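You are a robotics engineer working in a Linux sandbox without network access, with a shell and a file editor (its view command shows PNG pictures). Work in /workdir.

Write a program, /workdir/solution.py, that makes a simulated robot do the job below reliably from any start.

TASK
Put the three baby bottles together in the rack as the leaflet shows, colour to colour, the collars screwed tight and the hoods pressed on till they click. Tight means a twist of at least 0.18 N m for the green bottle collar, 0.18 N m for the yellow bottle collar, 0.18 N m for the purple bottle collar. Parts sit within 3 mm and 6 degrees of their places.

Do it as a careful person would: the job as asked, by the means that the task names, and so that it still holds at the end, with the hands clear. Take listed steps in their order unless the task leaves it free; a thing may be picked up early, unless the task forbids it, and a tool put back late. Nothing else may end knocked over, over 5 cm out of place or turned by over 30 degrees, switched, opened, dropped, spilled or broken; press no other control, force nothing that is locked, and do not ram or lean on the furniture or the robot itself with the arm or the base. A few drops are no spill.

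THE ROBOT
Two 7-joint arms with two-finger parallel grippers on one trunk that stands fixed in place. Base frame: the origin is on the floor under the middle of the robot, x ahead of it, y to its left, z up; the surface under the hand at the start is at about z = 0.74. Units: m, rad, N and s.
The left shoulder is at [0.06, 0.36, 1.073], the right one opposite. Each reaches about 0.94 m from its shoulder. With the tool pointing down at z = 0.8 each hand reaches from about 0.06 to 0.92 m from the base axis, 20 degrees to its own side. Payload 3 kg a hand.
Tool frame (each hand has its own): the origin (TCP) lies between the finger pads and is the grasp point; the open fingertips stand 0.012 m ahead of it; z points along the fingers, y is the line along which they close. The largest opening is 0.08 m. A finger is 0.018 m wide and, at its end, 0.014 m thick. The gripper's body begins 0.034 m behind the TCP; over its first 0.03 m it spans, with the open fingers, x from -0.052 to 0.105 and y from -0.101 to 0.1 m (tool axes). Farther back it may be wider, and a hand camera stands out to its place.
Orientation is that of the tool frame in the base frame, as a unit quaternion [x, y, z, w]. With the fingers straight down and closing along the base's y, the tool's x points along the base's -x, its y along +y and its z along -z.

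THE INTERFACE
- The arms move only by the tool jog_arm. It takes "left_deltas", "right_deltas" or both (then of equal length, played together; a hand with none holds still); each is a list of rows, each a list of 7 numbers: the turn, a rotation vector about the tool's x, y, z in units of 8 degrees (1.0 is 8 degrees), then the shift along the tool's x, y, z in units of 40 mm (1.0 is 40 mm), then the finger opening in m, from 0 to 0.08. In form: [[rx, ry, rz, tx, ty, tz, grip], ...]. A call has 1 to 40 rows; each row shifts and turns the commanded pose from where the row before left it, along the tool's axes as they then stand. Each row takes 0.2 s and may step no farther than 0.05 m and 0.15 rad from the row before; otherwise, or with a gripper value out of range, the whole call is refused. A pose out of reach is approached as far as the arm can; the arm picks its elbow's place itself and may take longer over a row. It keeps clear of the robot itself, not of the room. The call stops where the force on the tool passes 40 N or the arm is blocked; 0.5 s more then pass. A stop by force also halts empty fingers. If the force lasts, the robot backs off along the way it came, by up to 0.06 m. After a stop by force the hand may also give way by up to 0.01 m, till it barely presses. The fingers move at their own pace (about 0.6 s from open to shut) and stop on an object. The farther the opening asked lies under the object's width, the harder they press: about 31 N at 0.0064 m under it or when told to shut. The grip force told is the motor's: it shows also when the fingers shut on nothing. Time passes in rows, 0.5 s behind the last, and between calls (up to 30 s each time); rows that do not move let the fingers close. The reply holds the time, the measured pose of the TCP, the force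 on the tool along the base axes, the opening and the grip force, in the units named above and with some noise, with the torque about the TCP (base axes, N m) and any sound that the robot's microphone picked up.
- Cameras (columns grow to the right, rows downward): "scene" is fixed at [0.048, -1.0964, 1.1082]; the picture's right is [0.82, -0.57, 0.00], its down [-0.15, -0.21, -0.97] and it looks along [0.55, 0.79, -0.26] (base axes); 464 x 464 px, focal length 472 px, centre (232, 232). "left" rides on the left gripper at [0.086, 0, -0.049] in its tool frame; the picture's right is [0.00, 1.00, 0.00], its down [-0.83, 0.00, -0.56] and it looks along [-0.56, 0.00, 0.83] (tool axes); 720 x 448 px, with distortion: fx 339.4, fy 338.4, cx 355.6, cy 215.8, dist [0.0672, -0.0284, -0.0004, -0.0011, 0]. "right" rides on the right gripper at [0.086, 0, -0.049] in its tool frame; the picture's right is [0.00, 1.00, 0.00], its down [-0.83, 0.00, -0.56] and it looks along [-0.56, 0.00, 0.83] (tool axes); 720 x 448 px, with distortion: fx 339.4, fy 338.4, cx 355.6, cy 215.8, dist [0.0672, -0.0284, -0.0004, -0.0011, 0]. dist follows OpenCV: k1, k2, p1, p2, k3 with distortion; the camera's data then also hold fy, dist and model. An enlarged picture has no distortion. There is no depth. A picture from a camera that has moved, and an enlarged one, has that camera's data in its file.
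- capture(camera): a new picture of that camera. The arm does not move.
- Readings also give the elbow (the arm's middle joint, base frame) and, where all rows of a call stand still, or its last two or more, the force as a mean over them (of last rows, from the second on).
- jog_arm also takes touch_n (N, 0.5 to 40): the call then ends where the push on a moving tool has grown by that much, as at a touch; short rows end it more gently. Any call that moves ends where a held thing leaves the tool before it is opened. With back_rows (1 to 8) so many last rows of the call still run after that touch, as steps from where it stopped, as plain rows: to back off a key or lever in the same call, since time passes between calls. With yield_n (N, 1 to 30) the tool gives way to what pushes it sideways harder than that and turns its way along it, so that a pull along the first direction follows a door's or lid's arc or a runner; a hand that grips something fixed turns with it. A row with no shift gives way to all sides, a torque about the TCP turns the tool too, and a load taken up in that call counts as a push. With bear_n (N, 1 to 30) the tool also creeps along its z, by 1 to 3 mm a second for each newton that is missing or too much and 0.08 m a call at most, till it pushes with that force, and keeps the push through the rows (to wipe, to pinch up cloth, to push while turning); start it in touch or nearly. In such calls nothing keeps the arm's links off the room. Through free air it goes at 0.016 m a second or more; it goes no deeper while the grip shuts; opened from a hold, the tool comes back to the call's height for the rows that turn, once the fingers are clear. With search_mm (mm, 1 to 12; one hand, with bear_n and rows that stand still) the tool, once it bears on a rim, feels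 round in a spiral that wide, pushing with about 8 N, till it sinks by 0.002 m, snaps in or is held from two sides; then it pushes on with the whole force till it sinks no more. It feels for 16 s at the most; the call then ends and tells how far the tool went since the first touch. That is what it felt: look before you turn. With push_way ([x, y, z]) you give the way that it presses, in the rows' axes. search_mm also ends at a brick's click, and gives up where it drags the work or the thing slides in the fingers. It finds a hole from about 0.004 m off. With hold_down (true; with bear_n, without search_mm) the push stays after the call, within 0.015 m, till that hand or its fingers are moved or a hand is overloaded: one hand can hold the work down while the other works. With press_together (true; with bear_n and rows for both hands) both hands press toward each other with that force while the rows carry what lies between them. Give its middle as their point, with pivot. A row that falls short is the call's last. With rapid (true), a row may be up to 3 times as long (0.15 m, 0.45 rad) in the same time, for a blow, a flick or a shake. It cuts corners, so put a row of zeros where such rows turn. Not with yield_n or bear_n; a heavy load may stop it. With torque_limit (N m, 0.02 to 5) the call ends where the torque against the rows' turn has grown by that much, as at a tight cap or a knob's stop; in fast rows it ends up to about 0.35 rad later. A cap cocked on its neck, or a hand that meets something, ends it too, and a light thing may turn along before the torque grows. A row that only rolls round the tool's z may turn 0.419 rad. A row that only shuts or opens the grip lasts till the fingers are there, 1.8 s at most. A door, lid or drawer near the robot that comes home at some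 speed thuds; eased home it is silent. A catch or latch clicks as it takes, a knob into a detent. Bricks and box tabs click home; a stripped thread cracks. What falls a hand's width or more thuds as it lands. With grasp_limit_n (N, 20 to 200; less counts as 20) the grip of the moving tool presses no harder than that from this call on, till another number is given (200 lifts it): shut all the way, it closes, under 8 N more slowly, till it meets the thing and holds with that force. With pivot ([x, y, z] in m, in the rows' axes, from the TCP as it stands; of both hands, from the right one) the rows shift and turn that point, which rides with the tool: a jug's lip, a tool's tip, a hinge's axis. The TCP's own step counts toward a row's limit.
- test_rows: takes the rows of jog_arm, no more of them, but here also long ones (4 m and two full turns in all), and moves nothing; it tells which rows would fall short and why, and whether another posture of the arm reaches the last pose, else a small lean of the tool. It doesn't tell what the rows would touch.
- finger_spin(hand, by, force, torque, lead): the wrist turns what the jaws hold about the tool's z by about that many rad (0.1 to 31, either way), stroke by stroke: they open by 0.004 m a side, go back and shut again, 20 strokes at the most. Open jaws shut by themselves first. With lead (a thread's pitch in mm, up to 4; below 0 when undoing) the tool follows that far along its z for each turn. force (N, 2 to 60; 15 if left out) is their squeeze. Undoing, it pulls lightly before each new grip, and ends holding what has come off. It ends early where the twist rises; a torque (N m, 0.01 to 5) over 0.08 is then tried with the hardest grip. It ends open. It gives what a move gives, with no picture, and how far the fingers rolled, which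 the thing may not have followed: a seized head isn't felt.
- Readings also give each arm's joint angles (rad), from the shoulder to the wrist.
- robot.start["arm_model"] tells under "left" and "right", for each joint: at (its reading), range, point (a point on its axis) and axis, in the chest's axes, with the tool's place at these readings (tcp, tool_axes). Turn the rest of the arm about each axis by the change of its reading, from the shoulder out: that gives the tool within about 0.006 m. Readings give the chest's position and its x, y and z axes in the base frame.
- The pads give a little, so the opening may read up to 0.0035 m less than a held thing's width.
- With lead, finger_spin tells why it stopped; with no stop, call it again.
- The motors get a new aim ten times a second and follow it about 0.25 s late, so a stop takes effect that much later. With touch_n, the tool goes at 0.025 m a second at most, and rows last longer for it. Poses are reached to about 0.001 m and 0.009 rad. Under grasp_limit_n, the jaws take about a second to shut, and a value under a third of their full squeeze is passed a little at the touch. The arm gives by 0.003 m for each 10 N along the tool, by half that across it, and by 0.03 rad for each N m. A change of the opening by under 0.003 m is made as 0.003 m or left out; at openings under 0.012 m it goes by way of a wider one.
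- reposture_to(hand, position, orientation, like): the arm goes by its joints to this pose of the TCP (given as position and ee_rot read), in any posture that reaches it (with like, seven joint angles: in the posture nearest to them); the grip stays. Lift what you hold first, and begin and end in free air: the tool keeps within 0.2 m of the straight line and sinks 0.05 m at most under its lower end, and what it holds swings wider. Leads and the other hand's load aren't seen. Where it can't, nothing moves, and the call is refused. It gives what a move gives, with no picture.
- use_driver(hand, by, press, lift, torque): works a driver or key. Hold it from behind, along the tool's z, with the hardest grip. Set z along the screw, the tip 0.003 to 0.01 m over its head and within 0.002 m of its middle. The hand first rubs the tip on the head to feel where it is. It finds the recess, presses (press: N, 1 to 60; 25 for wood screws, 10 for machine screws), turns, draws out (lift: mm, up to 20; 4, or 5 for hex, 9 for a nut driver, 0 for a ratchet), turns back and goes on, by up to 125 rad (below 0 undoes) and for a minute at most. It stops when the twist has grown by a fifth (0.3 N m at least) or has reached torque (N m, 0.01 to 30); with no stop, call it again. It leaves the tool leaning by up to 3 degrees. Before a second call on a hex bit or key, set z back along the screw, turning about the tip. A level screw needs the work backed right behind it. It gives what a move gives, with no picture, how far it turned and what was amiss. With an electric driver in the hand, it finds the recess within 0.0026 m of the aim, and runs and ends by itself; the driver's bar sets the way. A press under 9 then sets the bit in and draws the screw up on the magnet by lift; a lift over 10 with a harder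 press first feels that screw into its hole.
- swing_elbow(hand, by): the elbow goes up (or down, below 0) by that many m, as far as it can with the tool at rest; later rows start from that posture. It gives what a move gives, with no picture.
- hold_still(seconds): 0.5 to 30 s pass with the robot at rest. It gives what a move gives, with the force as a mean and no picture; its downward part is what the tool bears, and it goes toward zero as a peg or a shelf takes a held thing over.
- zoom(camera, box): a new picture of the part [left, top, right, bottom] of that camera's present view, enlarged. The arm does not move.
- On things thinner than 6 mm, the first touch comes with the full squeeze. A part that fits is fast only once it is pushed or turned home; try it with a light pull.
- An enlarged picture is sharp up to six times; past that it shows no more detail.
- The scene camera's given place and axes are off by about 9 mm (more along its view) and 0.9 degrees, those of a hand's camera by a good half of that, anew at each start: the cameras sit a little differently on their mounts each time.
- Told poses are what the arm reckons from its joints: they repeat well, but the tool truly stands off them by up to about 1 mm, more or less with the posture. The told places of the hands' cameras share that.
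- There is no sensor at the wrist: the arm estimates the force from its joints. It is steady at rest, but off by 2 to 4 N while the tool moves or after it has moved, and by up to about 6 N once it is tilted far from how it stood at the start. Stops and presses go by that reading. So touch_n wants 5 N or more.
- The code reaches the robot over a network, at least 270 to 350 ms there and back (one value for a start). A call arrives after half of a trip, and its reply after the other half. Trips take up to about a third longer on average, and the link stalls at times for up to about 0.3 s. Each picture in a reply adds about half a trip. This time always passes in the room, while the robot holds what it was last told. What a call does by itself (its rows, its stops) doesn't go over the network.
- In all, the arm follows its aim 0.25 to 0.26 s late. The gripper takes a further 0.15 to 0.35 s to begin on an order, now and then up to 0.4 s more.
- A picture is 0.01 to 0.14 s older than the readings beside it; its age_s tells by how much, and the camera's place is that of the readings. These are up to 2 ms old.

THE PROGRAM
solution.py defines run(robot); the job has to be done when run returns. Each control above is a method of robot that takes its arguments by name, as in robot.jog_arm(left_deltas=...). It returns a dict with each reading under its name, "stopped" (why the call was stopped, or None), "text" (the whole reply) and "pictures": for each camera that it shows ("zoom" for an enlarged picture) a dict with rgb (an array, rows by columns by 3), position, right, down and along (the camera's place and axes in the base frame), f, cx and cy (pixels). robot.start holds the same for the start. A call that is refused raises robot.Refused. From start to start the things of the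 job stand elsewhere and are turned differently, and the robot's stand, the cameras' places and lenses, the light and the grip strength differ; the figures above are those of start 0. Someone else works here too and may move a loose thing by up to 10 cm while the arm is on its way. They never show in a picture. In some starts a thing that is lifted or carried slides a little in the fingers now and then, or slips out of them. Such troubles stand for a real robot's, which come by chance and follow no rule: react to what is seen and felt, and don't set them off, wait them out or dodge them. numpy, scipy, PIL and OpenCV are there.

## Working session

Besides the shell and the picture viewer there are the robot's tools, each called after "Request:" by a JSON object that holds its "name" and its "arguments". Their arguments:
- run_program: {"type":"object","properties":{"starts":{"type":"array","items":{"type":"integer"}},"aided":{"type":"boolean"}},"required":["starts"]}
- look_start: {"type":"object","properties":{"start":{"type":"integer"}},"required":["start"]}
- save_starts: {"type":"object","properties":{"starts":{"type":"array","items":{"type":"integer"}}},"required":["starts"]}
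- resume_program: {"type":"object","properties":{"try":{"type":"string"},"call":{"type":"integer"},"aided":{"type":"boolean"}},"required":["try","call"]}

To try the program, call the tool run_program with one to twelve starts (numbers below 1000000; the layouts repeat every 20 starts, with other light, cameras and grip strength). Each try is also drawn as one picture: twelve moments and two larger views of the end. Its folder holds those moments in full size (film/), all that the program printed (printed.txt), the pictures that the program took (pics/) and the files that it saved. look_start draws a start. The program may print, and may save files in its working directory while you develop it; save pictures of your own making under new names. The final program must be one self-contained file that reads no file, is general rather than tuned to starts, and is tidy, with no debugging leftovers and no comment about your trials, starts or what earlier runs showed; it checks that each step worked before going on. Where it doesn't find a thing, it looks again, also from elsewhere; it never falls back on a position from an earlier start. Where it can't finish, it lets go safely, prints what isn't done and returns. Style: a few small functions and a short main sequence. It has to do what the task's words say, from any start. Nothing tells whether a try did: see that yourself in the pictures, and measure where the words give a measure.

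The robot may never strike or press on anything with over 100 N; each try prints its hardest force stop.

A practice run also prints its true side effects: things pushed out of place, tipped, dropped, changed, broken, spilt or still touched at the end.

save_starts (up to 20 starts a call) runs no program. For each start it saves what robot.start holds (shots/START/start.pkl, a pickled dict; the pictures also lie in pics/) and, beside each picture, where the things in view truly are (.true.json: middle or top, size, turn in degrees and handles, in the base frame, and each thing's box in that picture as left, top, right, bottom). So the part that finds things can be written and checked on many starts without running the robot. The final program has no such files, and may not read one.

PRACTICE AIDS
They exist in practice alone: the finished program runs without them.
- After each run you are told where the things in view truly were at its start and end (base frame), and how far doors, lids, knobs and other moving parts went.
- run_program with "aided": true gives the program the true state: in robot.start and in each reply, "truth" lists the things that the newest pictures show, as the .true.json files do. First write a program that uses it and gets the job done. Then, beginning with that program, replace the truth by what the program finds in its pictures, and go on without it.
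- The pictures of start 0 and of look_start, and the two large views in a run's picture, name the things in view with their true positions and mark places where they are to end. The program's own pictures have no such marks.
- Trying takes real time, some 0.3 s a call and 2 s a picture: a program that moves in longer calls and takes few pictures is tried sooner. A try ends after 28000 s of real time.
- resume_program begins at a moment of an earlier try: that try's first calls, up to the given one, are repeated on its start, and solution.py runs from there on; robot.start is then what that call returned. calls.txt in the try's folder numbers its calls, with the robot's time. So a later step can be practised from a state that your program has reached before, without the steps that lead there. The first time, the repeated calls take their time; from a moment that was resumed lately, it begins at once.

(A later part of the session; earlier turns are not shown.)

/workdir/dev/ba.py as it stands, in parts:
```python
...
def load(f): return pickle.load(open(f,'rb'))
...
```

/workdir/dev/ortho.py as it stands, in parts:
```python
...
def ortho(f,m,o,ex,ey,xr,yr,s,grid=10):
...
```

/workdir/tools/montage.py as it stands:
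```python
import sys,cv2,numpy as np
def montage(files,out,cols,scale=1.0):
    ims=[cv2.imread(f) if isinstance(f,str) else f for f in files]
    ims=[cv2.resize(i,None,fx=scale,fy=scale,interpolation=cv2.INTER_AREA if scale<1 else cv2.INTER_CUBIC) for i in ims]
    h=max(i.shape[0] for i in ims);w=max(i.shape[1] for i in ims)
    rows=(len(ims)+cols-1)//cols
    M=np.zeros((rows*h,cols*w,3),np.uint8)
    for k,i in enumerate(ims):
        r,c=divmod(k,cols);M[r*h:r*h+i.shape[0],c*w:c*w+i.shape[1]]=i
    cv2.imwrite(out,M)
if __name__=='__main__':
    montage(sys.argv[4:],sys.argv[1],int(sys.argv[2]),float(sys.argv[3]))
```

Request:
{"name": "run_program", "arguments": {"starts": [0]}}

```text
start 0: the program ran to its end; ended at 15 s after 12 calls; force stops 0; side effects: none; picture: runs/018_start0/film.png
truly, at the start (base frame, m): green banded baby bottle middle [0.663, 0.317, 0.799], turned 114.0 degrees; green handle ring middle [0.586, 0.069, 0.765], turned 171.0 degrees; vent straw middle [0.346, -0.535, 0.752], turned -177.0 degrees; bottle teat middle [0.445, -0.115, 0.759], turned 170.0 degrees; yellow banded baby bottle middle [0.787, 0.221, 0.799], turned 149.0 degrees; yellow handle ring middle [0.404, 0.239, 0.765], turned 3.0 degrees; vent straw middle [0.734, -0.488, 0.752], turned 50.0 degrees; bottle teat middle [0.359, -0.359, 0.759], turned -69.0 degrees; purple banded baby bottle middle [0.45, 0.024, 0.799], turned -173.0 degrees; purple handle ring middle [0.41, 0.13, 0.765], turned -25.0 degrees; vent straw middle [0.437, -0.444, 0.752], turned 165.0 degrees; bottle teat middle [0.48, -0.278, 0.759], turned 55.0 degrees; green bottle collar middle [0.358, -0.093, 0.75], turned 122.0 degrees; green bottle hood middle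 [0.635, -0.678, 0.764], turned 49.0 degrees; yellow bottle collar middle [0.606, 0.181, 0.75], turned 172.0 degrees; yellow bottle hood middle [0.464, -0.561, 0.764], turned 70.0 degrees
truly, at the end (base frame, m): green banded baby bottle middle [0.663, 0.317, 0.799], turned 114.0 degrees; green handle ring middle [0.586, 0.069, 0.765], turned 171.0 degrees; vent straw middle [0.346, -0.535, 0.752], turned -177.0 degrees; bottle teat middle [0.445, -0.115, 0.759], turned 170.0 degrees; yellow banded baby bottle middle [0.787, 0.221, 0.799], turned 149.0 degrees; yellow handle ring middle [0.404, 0.239, 0.765], turned 3.0 degrees; vent straw middle [0.734, -0.488, 0.752], turned 50.0 degrees; bottle teat middle [0.359, -0.359, 0.759], turned -69.0 degrees; purple banded baby bottle middle [0.45, 0.024, 0.799], turned -173.0 degrees; purple handle ring middle [0.41, 0.13, 0.765], turned -25.0 degrees; vent straw middle [0.437, -0.444, 0.752], turned 165.0 degrees; bottle teat middle [0.48, -0.278, 0.759], turned 55.0 degrees; green bottle collar middle [0.358, -0.093, 0.75], turned 122.0 degrees; green bottle hood middle [0.635, -0.678, 0.764], turned 49.0 degrees; yellow bottle collar middle [0.606, 0.181, 0.75], turned 172.0 degrees; yellow bottle hood middle [0.464, -0.561, 0.764], turned 70.0 degrees
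{'stopped': None, 'text': 'right hand would fall short: row 1 (row 1: the arm is stretched; short by 0.124 m and 0.0 rad; no clear posture reaches the last pose from here)', 'pictures': {}}
{'stopped': None, 'text': 'every row is in reach', 'every row is in reach': '', 'pictures': {}}
{'stopped': None, 'text': 'every row is in reach', 'every row is in reach': '', 'pictures': {}}
clock: 13.6
left_position: [0.5497, 0.0503, 1.049]
left_ee_rot: [0.707, 0.707, 0.001, -0.002]
left_ft_force: [-0.2, 1.0, -0.1]
left_moment: [0.01, 0.0, 0.07]
left_gripper_width: 0.08
left_gripper_force: 0.0
left_joint angles: [0.169, 0.126, 0.41, 1.979, -0.059, 1.051, -0.965]
left_elbow: [0.1682, 0.3082, 1.377]
right_position: [0.5499, -0.2317, 1.1104]
right_ee_rot: [-0.672, 0.674, 0.215, 0.218]
right_ft_force: [-1.6, -0.1, -0.2]
right_moment: [-0.07, -0.02, -0.17]
right_gripper_width: 0.08
right_gripper_force: 0.1
right_joint angles: [0.45, -0.188, -0.365, 2.241, 0.63, 1.1, -1.778]
right_elbow: [0.0881, -0.379, 1.3978]
left joints allow a turn about the tool's z of: [2.618, -2.967]
chest position: [-0.0001, -0.0, 1.073]
chest axes: [[1.0, 0.0, 0.0], [0.0, 1.0, 0.0], [0.0, 0.0, 1.0]]
```

```bash
cd /workdir; ls; ls dev tools runs; cat dev/base.py; cat dev/ortho.py; cat dev/ba.py
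```

```text
dev
pics
runs
shots
solution.py
start0
tools
view
dev:
ba.py
base.py
e1.py
e10.py
e2.py
e3.py
e4.py
e5.py
e6.py
e7.py
e8.py
e9.py
mount0L.npy
mount0R.npy
ortho.py
quiet

runs:
002_start1
003_start0
004_start0
005_start0
006_start0
007_start0
008_start0
009_start0
010_start0
011_start0
012_start0
013_start0
014_start0
015_start0
016_start0
017_start0
018_start0

tools:
m2.py
montage.py
import numpy as np, cv2, pickle, time, os, sys
from scipy.spatial.transform import Rotation as Rot
DOWN=np.diag([-1.,1,-1])
def rz(a): return Rot.from_rotvec([0,0,a]).as_matrix()
def ry(a): return Rot.from_rotvec([0,a,0]).as_matrix()
def rx(a): return Rot.from_rotvec([a,0,0]).as_matrix()
D=np.radians
class B:
    def __init__(s,robot):
        s.r=robot; s.last=robot.start; s.grip={h:0.08 for h in('left','right')}; s.cmd={h:s.pose(h) for h in('left','right')}
    def pose(s,h):
        return np.array(s.last[h+'_position']),Rot.from_quat(s.last[h+'_ee_rot']).as_matrix()
    def call(s,name,quiet=True,**k):
        r=getattr(s.r,name)(**k)
        if 'left_position' in r: s.last=r
        if not quiet: print(name,{a:b for a,b in k.items() if 'deltas' not in a},'\n',r['text'])
        return r
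    def rows(s,h,ways,step=.04,turn=.13):
        p,R=s.cmd[h];out=[]
        for q,Q in ways:
            q=np.array(q,float)
            rv=Rot.from_matrix(R.T@Q).as_rotvec()
            n=int(max(1,np.ceil(np.linalg.norm(q-p)/step),np.ceil(np.linalg.norm(rv)/turn)))
            dp=(q-p)/n;dR=Rot.from_rotvec(rv/n).as_matrix()
            for i in range(n):
                out.append([*(rv/n/D(8)),*(R.T@dp/.04),s.grip[h]]);R=R@dR
            p=q
        return [[float(x) for x in r] for r in out]
    def go(s,h,*ways,step=.04,turn=.13,quiet=True,**k):
        rows=s.rows(h,ways,step,turn)
        for i in range(0,len(rows),40):
            r=s.call('jog_arm',quiet=quiet,**{h+'_deltas':rows[i:i+40]},**k)
            if r['stopped']: break
        p,R=s.pose(h)
        s.cmd[h]=(p,R) if r['stopped'] or 'bear_n' in k or np.linalg.norm(p-ways[-1][0])>.012 else (np.array(ways[-1][0]),ways[-1][1])
        if r['stopped'] and 'left the tool' in r['stopped']: print(r['stopped']);tr(s,h,'');raise SystemExit
        if r["stopped"] or np.linalg.norm(p-ways[-1][0])>.012: print('go',h,np.round(ways[-1][0],4),'err',np.round((p-ways[-1][0])*1000,1),round(np.degrees(Rot.from_matrix(R.T@ways[-1][1]).magnitude()),2),str(r['stopped'])[:60],'F',r[h+'_ft_force'],'w',r[h+'_gripper_width'],'t',r['clock'])
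        return r
    def jaw(s,h,w,**k):
        s.grip[h]=w
        r=s.call('jog_arm',**{h+'_deltas':[[0,0,0,0,0,0,w]]},**k)
        if w==0 and not os.path.exists("/workdir/dev/quiet"): print("jaw",h,w,r[h+'_gripper_width'],r[h+'_gripper_force'],r[h+'_ft_force'],r['stopped'])
        return r
    def cap(s,h):
        r=s.call('capture',camera=h);return r['pictures'][h]
    def zoom(s,h,box):
        r=s.call('zoom',camera=h,box=[int(x) for x in box]);return r['pictures']['zoom']
CAMP=np.array([.086,0,-.049]); CAMA=np.arcsin(.5625)
def campose(c,yaw,pitch):
    "tool pose for camera at c, looking toward heading yaw, pitch away from straight down"
    R=rz(yaw)@ry(-(pitch-CAMA))@DOWN
    return np.array(c)-R@CAMP,R
def campic(b,h):
    p,R=b.pose(h)
    return dict(position=p+R@CAMP,right=R[:,1],down=R@np.array([-np.cos(CAMA),0,-np.sin(CAMA)]),along=R@np.array([-np.sin(CAMA),0,np.cos(CAMA)]),f=339.4,cx=355.6,cy=215.8)
def proj(c,P):
    d=np.asarray(P)-c['position'];z=d@c['along']
    return np.stack([c['cx']+c['f']*(d@c['right'])/z,c['cy']+c['f']*(d@c['down'])/z],-1),z
def zoomat(b,h,P,size,tag):
    (u,v),z=proj(campic(b,h),np.array(P));r=max(40,339*size/z/2)
    im=b.zoom(h,[max(0,u-r),max(0,v-r),min(720,u+r),min(448,v+r)])
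    cv2.imwrite(tag+'.png',im['rgb'][...,::-1]);pickle.dump(im,open(tag+'.pkl','wb'))
    return im
def view(b,h,P,yaw,pitch,dist,off=0):
    a=np.array([np.cos(yaw)*np.sin(pitch),np.sin(yaw)*np.sin(pitch),-np.cos(pitch)])
    return campose(np.array(P)-dist*a,yaw,pitch-off)
def save(b,h,tag):
    im=b.cap(h);cv2.imwrite(tag+'.png',im['rgb'][...,::-1]);im=dict(im);im['tool']=b.pose(h);im['joints']=b.last[h+'_joint angles'];pickle.dump(im,open(tag+'.pkl','wb'));return im
def fine(b,h,p,R,n=3):
    for i in range(n): b.go(h,(p,R))
def tr(b,h,name):
    r=b.call('capture',camera=h)
    print('  TRUTH',[(t['centre'],t['yaw'],t['tilt']) for t in r.get('truth',[]) if name in t['name']]);return r
def say(r,h):
    print('   >>',[l for l in r['text'].split('\n') if not l.startswith(('left_','right_','chest','clock','left joints','right joints'))],r[h+'_position'],'F',r[h+'_ft_force'],'M',r[h+'_moment'],r[h+'_gripper_width'],r[h+'_gripper_force'],r['clock'])

def sync(b,h): b.cmd[h]=b.pose(h)
def still(b,h,n=2,**k):
    r=b.call('jog_arm',**{h+'_deltas':[[0,0,0,0,0,0,b.grip[h]]]*n},**k);sync(b,h);say(r,h);return r
import sys;sys.path[:0]=['dev','tools']
from ba import *
from montage import montage
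def ortho(f,m,o,ex,ey,xr,yr,s,grid=10):
    p=load(f) if isinstance(f,str) else f;c,R=cam(p,m)
    X,Y=np.meshgrid(np.arange(xr[0],xr[1],1/s),np.arange(yr[1],yr[0],-1/s))
    P=np.array(o)+(X[...,None]*np.array(ex)+Y[...,None]*np.array(ey))/1000
    q=(P-c)@R;x=q[...,0]/q[...,2];y=q[...,1]/q[...,2]
    if 'dist' in p:
        k=p['dist'];r2=x*x+y*y;g=1+k[0]*r2+k[1]*r2*r2
        x,y=x*g+2*k[2]*x*y+k[3]*(r2+2*x*x),y*g+k[2]*(r2+2*y*y)+2*k[3]*x*y
    im=cv2.remap(p['rgb'][...,::-1].copy(),(p['cx']-.5+p['f']*x).astype('f'),(p['cy']-.5+p.get('fy',p['f'])*y).astype('f'),cv2.INTER_CUBIC)
    ov=im.copy()
    for gx in range(int(np.ceil(xr[0]/grid))*grid,xr[1],grid):
        u=int(round((gx-xr[0])*s));cv2.line(ov,(u,0),(u,im.shape[0]),(0,0,255));cv2.putText(im,str(gx),(u+2,12),0,.4,(255,255,255));cv2.putText(ov,str(gx),(u+2,12),0,.4,(255,255,255))
    for gy in range(int(np.ceil(yr[0]/grid))*grid,yr[1],grid):
        v=int(round((yr[1]-gy)*s));cv2.line(ov,(0,v),(im.shape[1],v),(0,0,255));cv2.putText(im,str(gy),(2,v-2),0,.4,(255,255,255));cv2.putText(ov,str(gy),(2,v-2),0,.4,(255,255,255))
    return cv2.addWeighted(im,.6,ov,.4,0)
def side(f,m,o,xr,yr,s,grid=10):
    p=load(f) if isinstance(f,str) else f;d=np.array(o)-cam(p,m)[0];d[2]=0;d/=np.linalg.norm(d)
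    return ortho(p,m,o,[d[1],-d[0],0],[0,0,1],xr,yr,s,grid)
mR=np.load('dev/mount0R.npy');mL=np.load('dev/mount0L.npy')
# SIFT bundle adjustment of the camera mount (offline, for measuring)
import numpy as np,cv2,pickle,sys,glob
from scipy.optimize import least_squares
from scipy.spatial.transform import Rotation as Rot
def load(f): return pickle.load(open(f,'rb'))
def norm(p,uv):
    K=np.array([[p['f'],0,p['cx']],[0,p.get('fy',p['f']),p['cy']],[0,0,1]])
    return cv2.undistortPoints(np.asarray(uv,float).reshape(-1,1,2),K,np.array(p.get('dist',np.zeros(5)))).reshape(-1,2)
def cam(p,m):
    R=np.stack([p['right'],p['down'],p['along']],1)
    U,_,V=np.linalg.svd(R);R=U@V
    return p['position']+R@m[:3],R@Rot.from_rotvec(m[3:6]).as_matrix()
def ba(files,off=0.5):
    P=[load(f) for f in files];sift=cv2.SIFT_create(contrastThreshold=.02,enable_precise_upscale=True);F=[]
    for p in P:
        k,d=sift.detectAndCompute(cv2.cvtColor(p['rgb'],cv2.COLOR_RGB2GRAY),None)
        F.append((norm(p,np.array([a.pt for a in k])+off),d))
    M=[]
    for i in range(len(P)):
        for j in range(i):
            for a,b in cv2.BFMatcher().knnMatch(F[i][1],F[j][1],k=2):
                if a.distance<.7*b.distance: M.append([i,j,*F[i][0][a.queryIdx],*F[j][0][a.trainIdx]])
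    M=np.array(M);I=M[:,0].astype(int);J=M[:,1].astype(int)
    def res(m,full=False):
        C=[cam(p,m) for p in P];c=np.array([a for a,b in C]);R=np.array([b for a,b in C])
        a=np.einsum('nij,nj->ni',R[I],np.c_[M[:,2:4],np.ones(len(M))]);b=np.einsum('nij,nj->ni',R[J],np.c_[M[:,4:6],np.ones(len(M))])
        n=np.cross(a,b);n/=np.linalg.norm(n,axis=1)[:,None];d=c[J]-c[I]
        ta=np.einsum('ni,ni->n',np.cross(d,b),n)/np.einsum('ni,ni->n',np.cross(a,b),n)
        if full: return c[I]+a*ta[:,None],ta
        return np.einsum('ni,ni->n',d,n)*1000
    X,t=res(np.zeros(6),True);ok=(t>.15)&(t<.7)&(X[:,2]>.72)&(abs(res(np.zeros(6)))<15)
    m=np.zeros(6)
    for s in (3,1,.4):
        m=least_squares(lambda m:res(m)[ok],m,loss='cauchy',f_scale=s,x_scale=.001).x
    r=res(m)[ok];print(len(M),ok.sum(),'mount mm',m[:3]*1000,'deg',np.degrees(m[3:]),'mad',np.median(abs(r)))
    return m,res(m,True)[0][ok&(abs(res(m))<.5)]
if __name__=='__main__':
    np.set_printoptions(precision=2,suppress=True)
    for h in 'RL':
        fs=sorted(glob.glob(f'runs/005_start0/{h}[0-9]*.pkl'))
        for off in (0,.5): m,X=ba(fs,off)
        np.save(f'dev/mount0{h}.npy',m)
        L=X[(X[:,0]>.69)&(X[:,2]>.76)&(abs(X[:,1]+.2)<.22)]
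        A=np.c_[np.ones(len(L)),L[:,1]+.2,L[:,2]-.74];q=least_squares(lambda q:A@q-L[:,0],[.7,0,.5],loss='cauchy',f_scale=.001).x;print('leaflet',q*1000,L.min(0),L.max(0))
        T=X[(abs(X[:,0]-.585)<.04)&(abs(X[:,1]+.2)<.17)];print(np.percentile(T[:,2],[25,50,75])*1000)
```

```bash
cd /workdir; ls runs/018_start0; cat tools/m2.py; python tools/m2.py view/h018.png 2 720x450 runs/018_start0/h0.png runs/018_start0/h1.png runs/018_start0/z0.png runs/018_start0/z1.png
```

```text
calls.txt
film
film.png
h0.pkl
h0.png
h1.pkl
h1.png
pics
printed.txt
solution.py
z0.pkl
z0.png
z1.pkl
z1.png
z2.pkl
z2.png
import sys,cv2,numpy as np
# m2 out cols cell [-r] files : fit each into cell x cell
a=sys.argv[1:];out=a[0];cols=int(a[1]);cw,ch=(int(x) for x in (a[2].split('x')*2)[:2]);fs=a[3:]
rot=False
if fs[0]=='-r': rot=True;fs=fs[1:]
rows=(len(fs)+cols-1)//cols;M=np.zeros((rows*ch,cols*cw,3),np.uint8)
for k,f in enumerate(fs):
    i=cv2.imread(f)
    if i is None: continue
    if rot:i=np.ascontiguousarray(i[::-1,::-1])
    s=min(cw/i.shape[1],ch/i.shape[0]);i=cv2.resize(i,None,fx=s,fy=s,interpolation=cv2.INTER_AREA)[:ch,:cw].copy()
    cv2.putText(i,f.split('/')[-1][:-4],(3,14),0,.5,(0,255,255),1)
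    r,c=divmod(k,cols);M[r*ch:r*ch+i.shape[0],c*cw:c*cw+i.shape[1]]=i
cv2.imwrite(out,M)
```

View /workdir/view/h018.png

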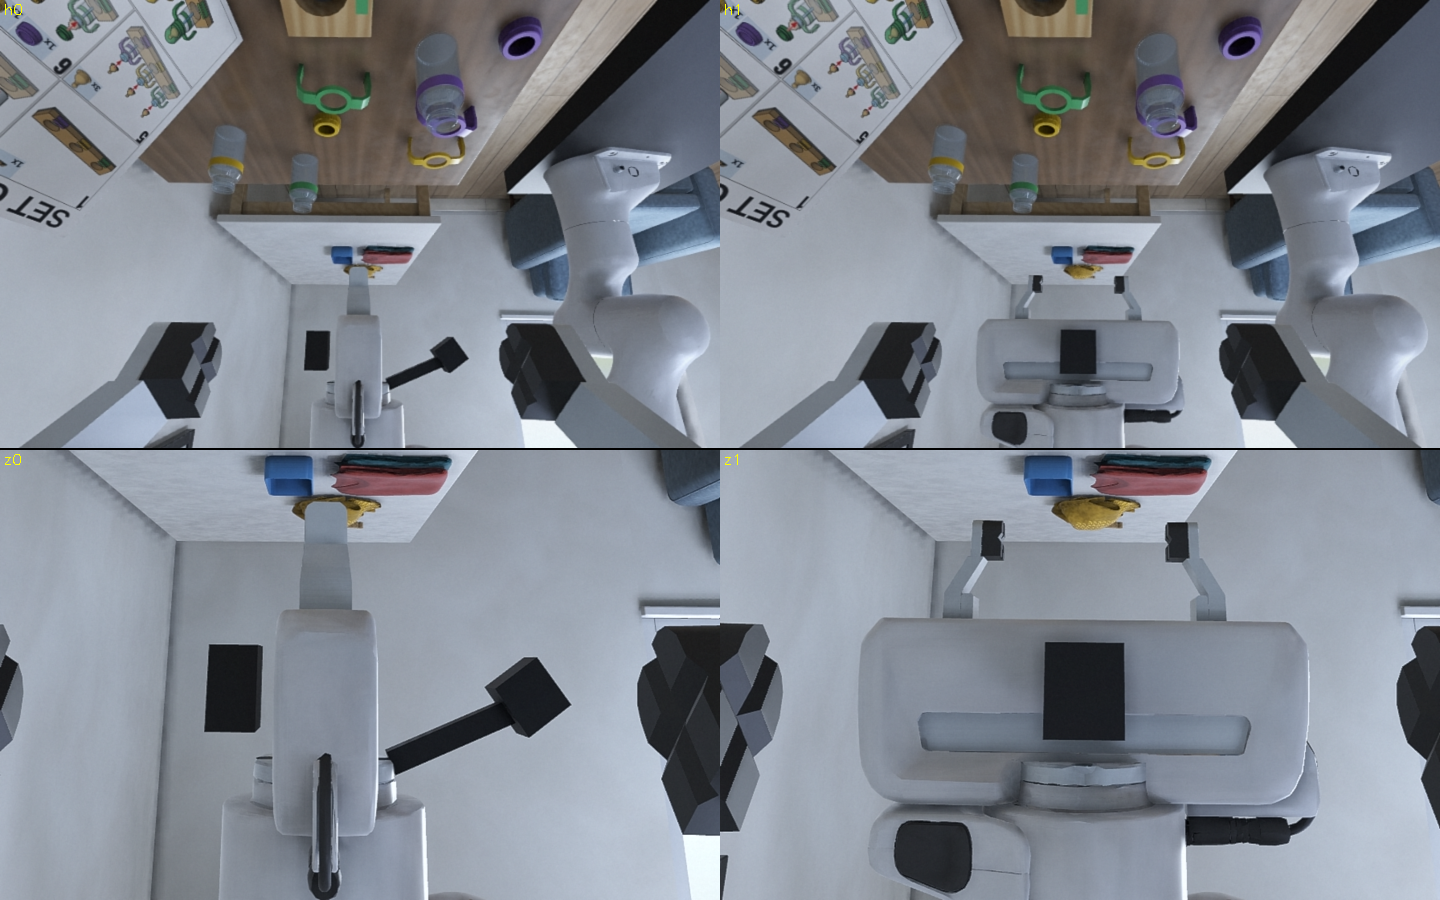

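View /workdir/start0/pics/000_scene.png

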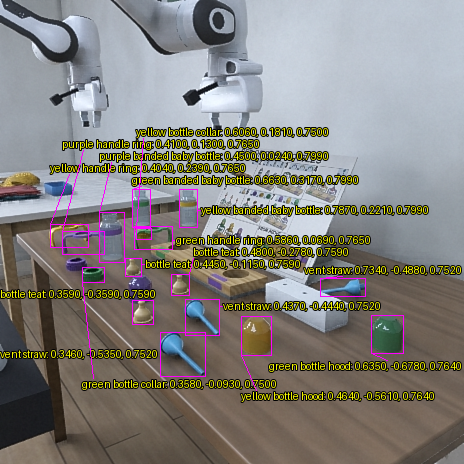

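```bash
cd /workdir; cat runs/018_start0/solution.py | tail -30; cat runs/018_start0/printed.txt | tail -30
```

```text
def zoomat(b,h,P,size,tag):
    (u,v),z=proj(campic(b,h),np.array(P));r=max(40,339*size/z/2)
    im=b.zoom(h,[max(0,u-r),max(0,v-r),min(720,u+r),min(448,v+r)])
    cv2.imwrite(tag+'.png',im['rgb'][...,::-1]);pickle.dump(im,open(tag+'.pkl','wb'))
    return im
def view(b,h,P,yaw,pitch,dist,off=0):
    a=np.array([np.cos(yaw)*np.sin(pitch),np.sin(yaw)*np.sin(pitch),-np.cos(pitch)])
    return campose(np.array(P)-dist*a,yaw,pitch-off)
def save(b,h,tag):
    im=b.cap(h);cv2.imwrite(tag+'.png',im['rgb'][...,::-1]);im=dict(im);im['tool']=b.pose(h);im['joints']=b.last[h+'_joint angles'];pickle.dump(im,open(tag+'.pkl','wb'));return im
def fine(b,h,p,R,n=3):
    for i in range(n): b.go(h,(p,R))
def tr(b,h,name):
    r=b.call('capture',camera=h)
    print('  TRUTH',[(t['centre'],t['yaw'],t['tilt']) for t in r.get('truth',[]) if name in t['name']]);return r
def say(r,h):
    print('   >>',[l for l in r['text'].split('\n') if not l.startswith(('left_','right_','chest','clock','left joints','right joints'))],r[h+'_position'],'F',r[h+'_ft_force'],'M',r[h+'_moment'],r[h+'_gripper_width'],r[h+'_gripper_force'],r['clock'])

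def sync(b,h): b.cmd[h]=b.pose(h)
def still(b,h,n=2,**k):
    r=b.call('jog_arm',**{h+'_deltas':[[0,0,0,0,0,0,b.grip[h]]]*n},**k);sync(b,h);say(r,h);return r
def run(robot):
    b=B(robot)
    for W in ([(np.array([.95,-.4,.8]),DOWN)],[(np.array([.6,-.4,.9]),rz(D(-140))@DOWN)],[(np.array([.6,-.4,.9]),DOWN)]):
        r=robot.test_rows(right_deltas=b.rows('right',W,step=5,turn=5));print({k:v for k,v in r.items() if k in('text','stopped') or not k.startswith(('left','right','chest'))})
    T=np.array([.55,0.05,1.05])
    b.go('right',([.5,-.45,1.1],DOWN));b.go('left',(T,DOWN))
    b.go('right',campose([.55,-.33,1.1],D(90),D(70)));save(b,'right','h0');zoomat(b,'right',T+[-.02,0,.08],.26,'z0')
    b.go('left',(T,rz(D(-90))@DOWN));save(b,'right','h1');zoomat(b,'right',T+[0,0,.08],.26,'z1');zoomat(b,'right',T+[0,0,.02],.1,'z2')
    print(b.last['text'])
{'stopped': None, 'text': 'right hand would fall short: row 1 (row 1: the arm is stretched; short by 0.124 m and 0.0 rad; no clear posture reaches the last pose from here)', 'pictures': {}}
{'stopped': None, 'text': 'every row is in reach', 'every row is in reach': '', 'pictures': {}}
{'stopped': None, 'text': 'every row is in reach', 'every row is in reach': '', 'pictures': {}}
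clock: 13.6
left_position: [0.5497, 0.0503, 1.049]
left_ee_rot: [0.707, 0.707, 0.001, -0.002]
left_ft_force: [-0.2, 1.0, -0.1]
left_moment: [0.01, 0.0, 0.07]
left_gripper_width: 0.08
left_gripper_force: 0.0
left_joint angles: [0.169, 0.126, 0.41, 1.979, -0.059, 1.051, -0.965]
left_elbow: [0.1682, 0.3082, 1.377]
right_position: [0.5499, -0.2317, 1.1104]
right_ee_rot: [-0.672, 0.674, 0.215, 0.218]
right_ft_force: [-1.6, -0.1, -0.2]
right_moment: [-0.07, -0.02, -0.17]
right_gripper_width: 0.08
right_gripper_force: 0.1
right_joint angles: [0.45, -0.188, -0.365, 2.241, 0.63, 1.1, -1.778]
right_elbow: [0.0881, -0.379, 1.3978]
left joints allow a turn about the tool's z of: [2.618, -2.967]
chest position: [-0.0001, -0.0, 1.073]
chest axes: [[1.0, 0.0, 0.0], [0.0, 1.0, 0.0], [0.0, 0.0, 1.0]]
```

```bash
cd /workdir; cat > /tmp/h.py <<'E'
import sys;sys.path[:0]=['dev','tools']
from ortho import *
a=ortho('runs/018_start0/z0.pkl',mR,[.55,.05,1.049],[-1,0,0],[0,0,1],(-80,130),(-25,170),3.4)
b=ortho('runs/018_start0/z1.pkl',mR,[.55,.05,1.049],[-1,0,0],[0,0,1],(-115,115),(-25,170),3.4)
cv2.imwrite('view/hand.png',np.hstack([a,b]))
E
python /tmp/h.py
```

```text
(no output)
```

View /workdir/view/hand.png

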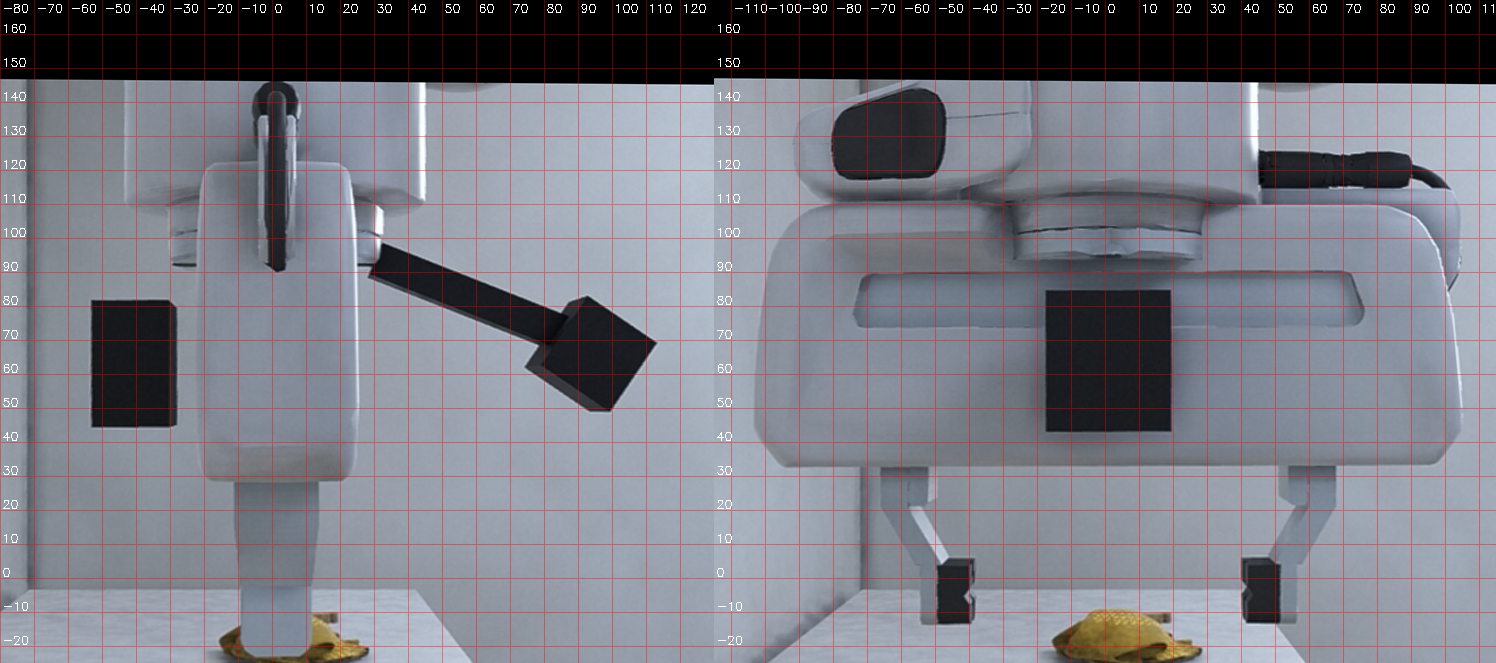

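```bash
cd /workdir
ls runs/018_start0/pics; cat runs/018_start0/pics/*right.json | head -40; cat runs/018_start0/calls.txt | cut -c1-200 | head; python - <<'E'
import pickle,numpy as np
s=pickle.load(open('shots/0/start.pkl','rb'))
print(s.keys())
import pprint;pprint.pprint(s['arm_model'],width=200,compact=True)
print({k:(v if k!='rgb' else v.shape) for k,v in s['pictures']['right'].items()})
E
```

```text
000_left.json
000_left.png
000_right.json
000_right.png
000_scene.json
000_scene.png
008_right.json
008_right.png
009_zoom.json
009_zoom.png
012_right.json
012_right.png
013_zoom.json
013_zoom.png
014_zoom.json
014_zoom.png
{"position": [0.5706, -0.2052, 1.1152], "right": [-0.0017, 1.0, 0.0006], "down": [0.8271, 0.0011, 0.5621], "along": [0.562, 0.0015, -0.8271], "f": 339.4, "cx": 355.6, "cy": 215.8, "fy": 338.4, "dist": [0.0672, -0.0284, -0.0004, -0.0011, 0], "model": "radial", "age_s": 0.036}{"position": [0.5494, -0.3302, 1.0992], "right": [-1.0, 0.002, -0.0038], "down": [-0.0029, 0.3429, 0.9393], "along": [0.0032, 0.9393, -0.3429], "f": 339.4, "cx": 355.6, "cy": 215.8, "fy": 338.4, "dist": [0.0672, -0.0284, -0.0004, -0.0011, 0], "model": "radial", "age_s": 0.026}{"position": [0.5493, -0.3303, 1.0992], "right": [-1.0, 0.0027, -0.0033], "down": [-0.0022, 0.343, 0.9393], "along": [0.0036, 0.9393, -0.343], "f": 339.4, "cx": 355.6, "cy": 215.8, "fy": 338.4, "dist": [0.0672, -0.0284, -0.0004, -0.0011, 0], "model": "radial", "age_s": 0.042}1 0.2 s test_rows
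2 0.5 s test_rows
3 0.9 s test_rows
4 3.3 s jog_arm
5 5.6 s jog_arm
6 9.0 s jog_arm
7 9.3 s capture
8 9.9 s zoom
9 13.6 s jog_arm
10 13.9 s capture
dict_keys(['stopped', 'text', 'clock', 'left_position', 'left_ee_rot', 'left_ft_force', 'left_moment', 'left_gripper_width', 'left_gripper_force', 'left_joint angles', 'left_elbow', 'right_position', 'right_ee_rot', 'right_ft_force', 'right_moment', 'right_gripper_width', 'right_gripper_force', 'right_joint angles', 'right_elbow', 'chest position', 'chest axes', 'pictures', 'arm_model'])
{'left': {'at': [0.04712, -0.27, 0.08255, 2.35986, 0.02566, 1.05069, 0.11362],
          'axis': [[0.0, 0.0, -1.0], [0.047, 0.9989, 0.0], [0.2665, -0.0126, -0.9638], [0.1262, 0.9918, 0.022], [-0.8623, 0.0987, 0.4967], [0.1136, 0.9935, -0.0002], [-0.0003, 0.0003, 1.0]],
          'point': [[0.06, 0.36, 0.0], [0.06, 0.36, 0.0], [-0.0242, 0.364, 0.3045], [0.0546, 0.3534, 0.3265], [0.4262, 0.3088, 0.2073], [0.4262, 0.3088, 0.2073], [0.5137, 0.2988, 0.1004]],
          'range': [[-2.86234, 2.86234], [-1.72788, 1.72788], [-2.86234, 2.86234], [0.10472, 3.03687], [-2.86234, 2.86234], [-0.57596, 3.12414], [-3.64774, 2.07694]],
          'slides': [False, False, False, False, False, False, False],
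          'tcp': [0.5137, 0.2987, 0.0004],
          'tool_axes': [[-1.0, 0.0002, -0.0003], [0.0002, 1.0, -0.0003], [0.0003, -0.0003, -1.0]]},
 'right': {'at': [0.18186, 0.21066, 0.07871, 1.80554, -0.01798, 1.12626, 0.26581],
           'axis': [[0.0, 0.0, 1.0], [-0.1808, 0.9835, 0.0], [0.2057, 0.0378, 0.9779], [-0.2558, 0.9666, 0.0164], [0.8708, 0.2378, -0.4302], [-0.2633, 0.9647, 0.0002], [-0.0003, 0.0002, -1.0]],
           'point': [[0.06, -0.36, 0.0], [0.06, -0.36, 0.0], [0.125, -0.348, 0.309], [0.2029, -0.3271, 0.2918], [0.572, -0.2279, 0.2011], [0.572, -0.2279, 0.2011], [0.6568, -0.2047, 0.094]],
           'range': [[-2.86234, 2.86234], [-1.72788, 1.72788], [-2.86234, 2.86234], [0.10472, 3.03687], [-2.86234, 2.86234], [-0.57596, 3.12414], [-3.64774, 2.07694]],
           'slides': [False, False, False, False, False, False, False],
           'tcp': [0.6568, -0.2047, -0.006],
           'tool_axes': [[-1.0, -0.0006, 0.0003], [-0.0006, 1.0, 0.0002], [-0.0003, 0.0002, -1.0]]}}
{'position': array([ 0.5706, -0.2052,  1.1152]), 'right': array([-1.7e-03,  1.0e+00,  6.0e-04]), 'down': array([0.8271, 0.0011, 0.5621]), 'along': array([ 0.562 ,  0.0015, -0.8271]), 'f': 339.4, 'cx': 355.6, 'cy': 215.8, 'fy': 338.4, 'dist': array([ 0.0672, -0.0284, -0.0004, -0.0011,  0.    ]), 'model': 'radial', 'age_s': 0.036, 'rgb': (448, 720, 3)}
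```

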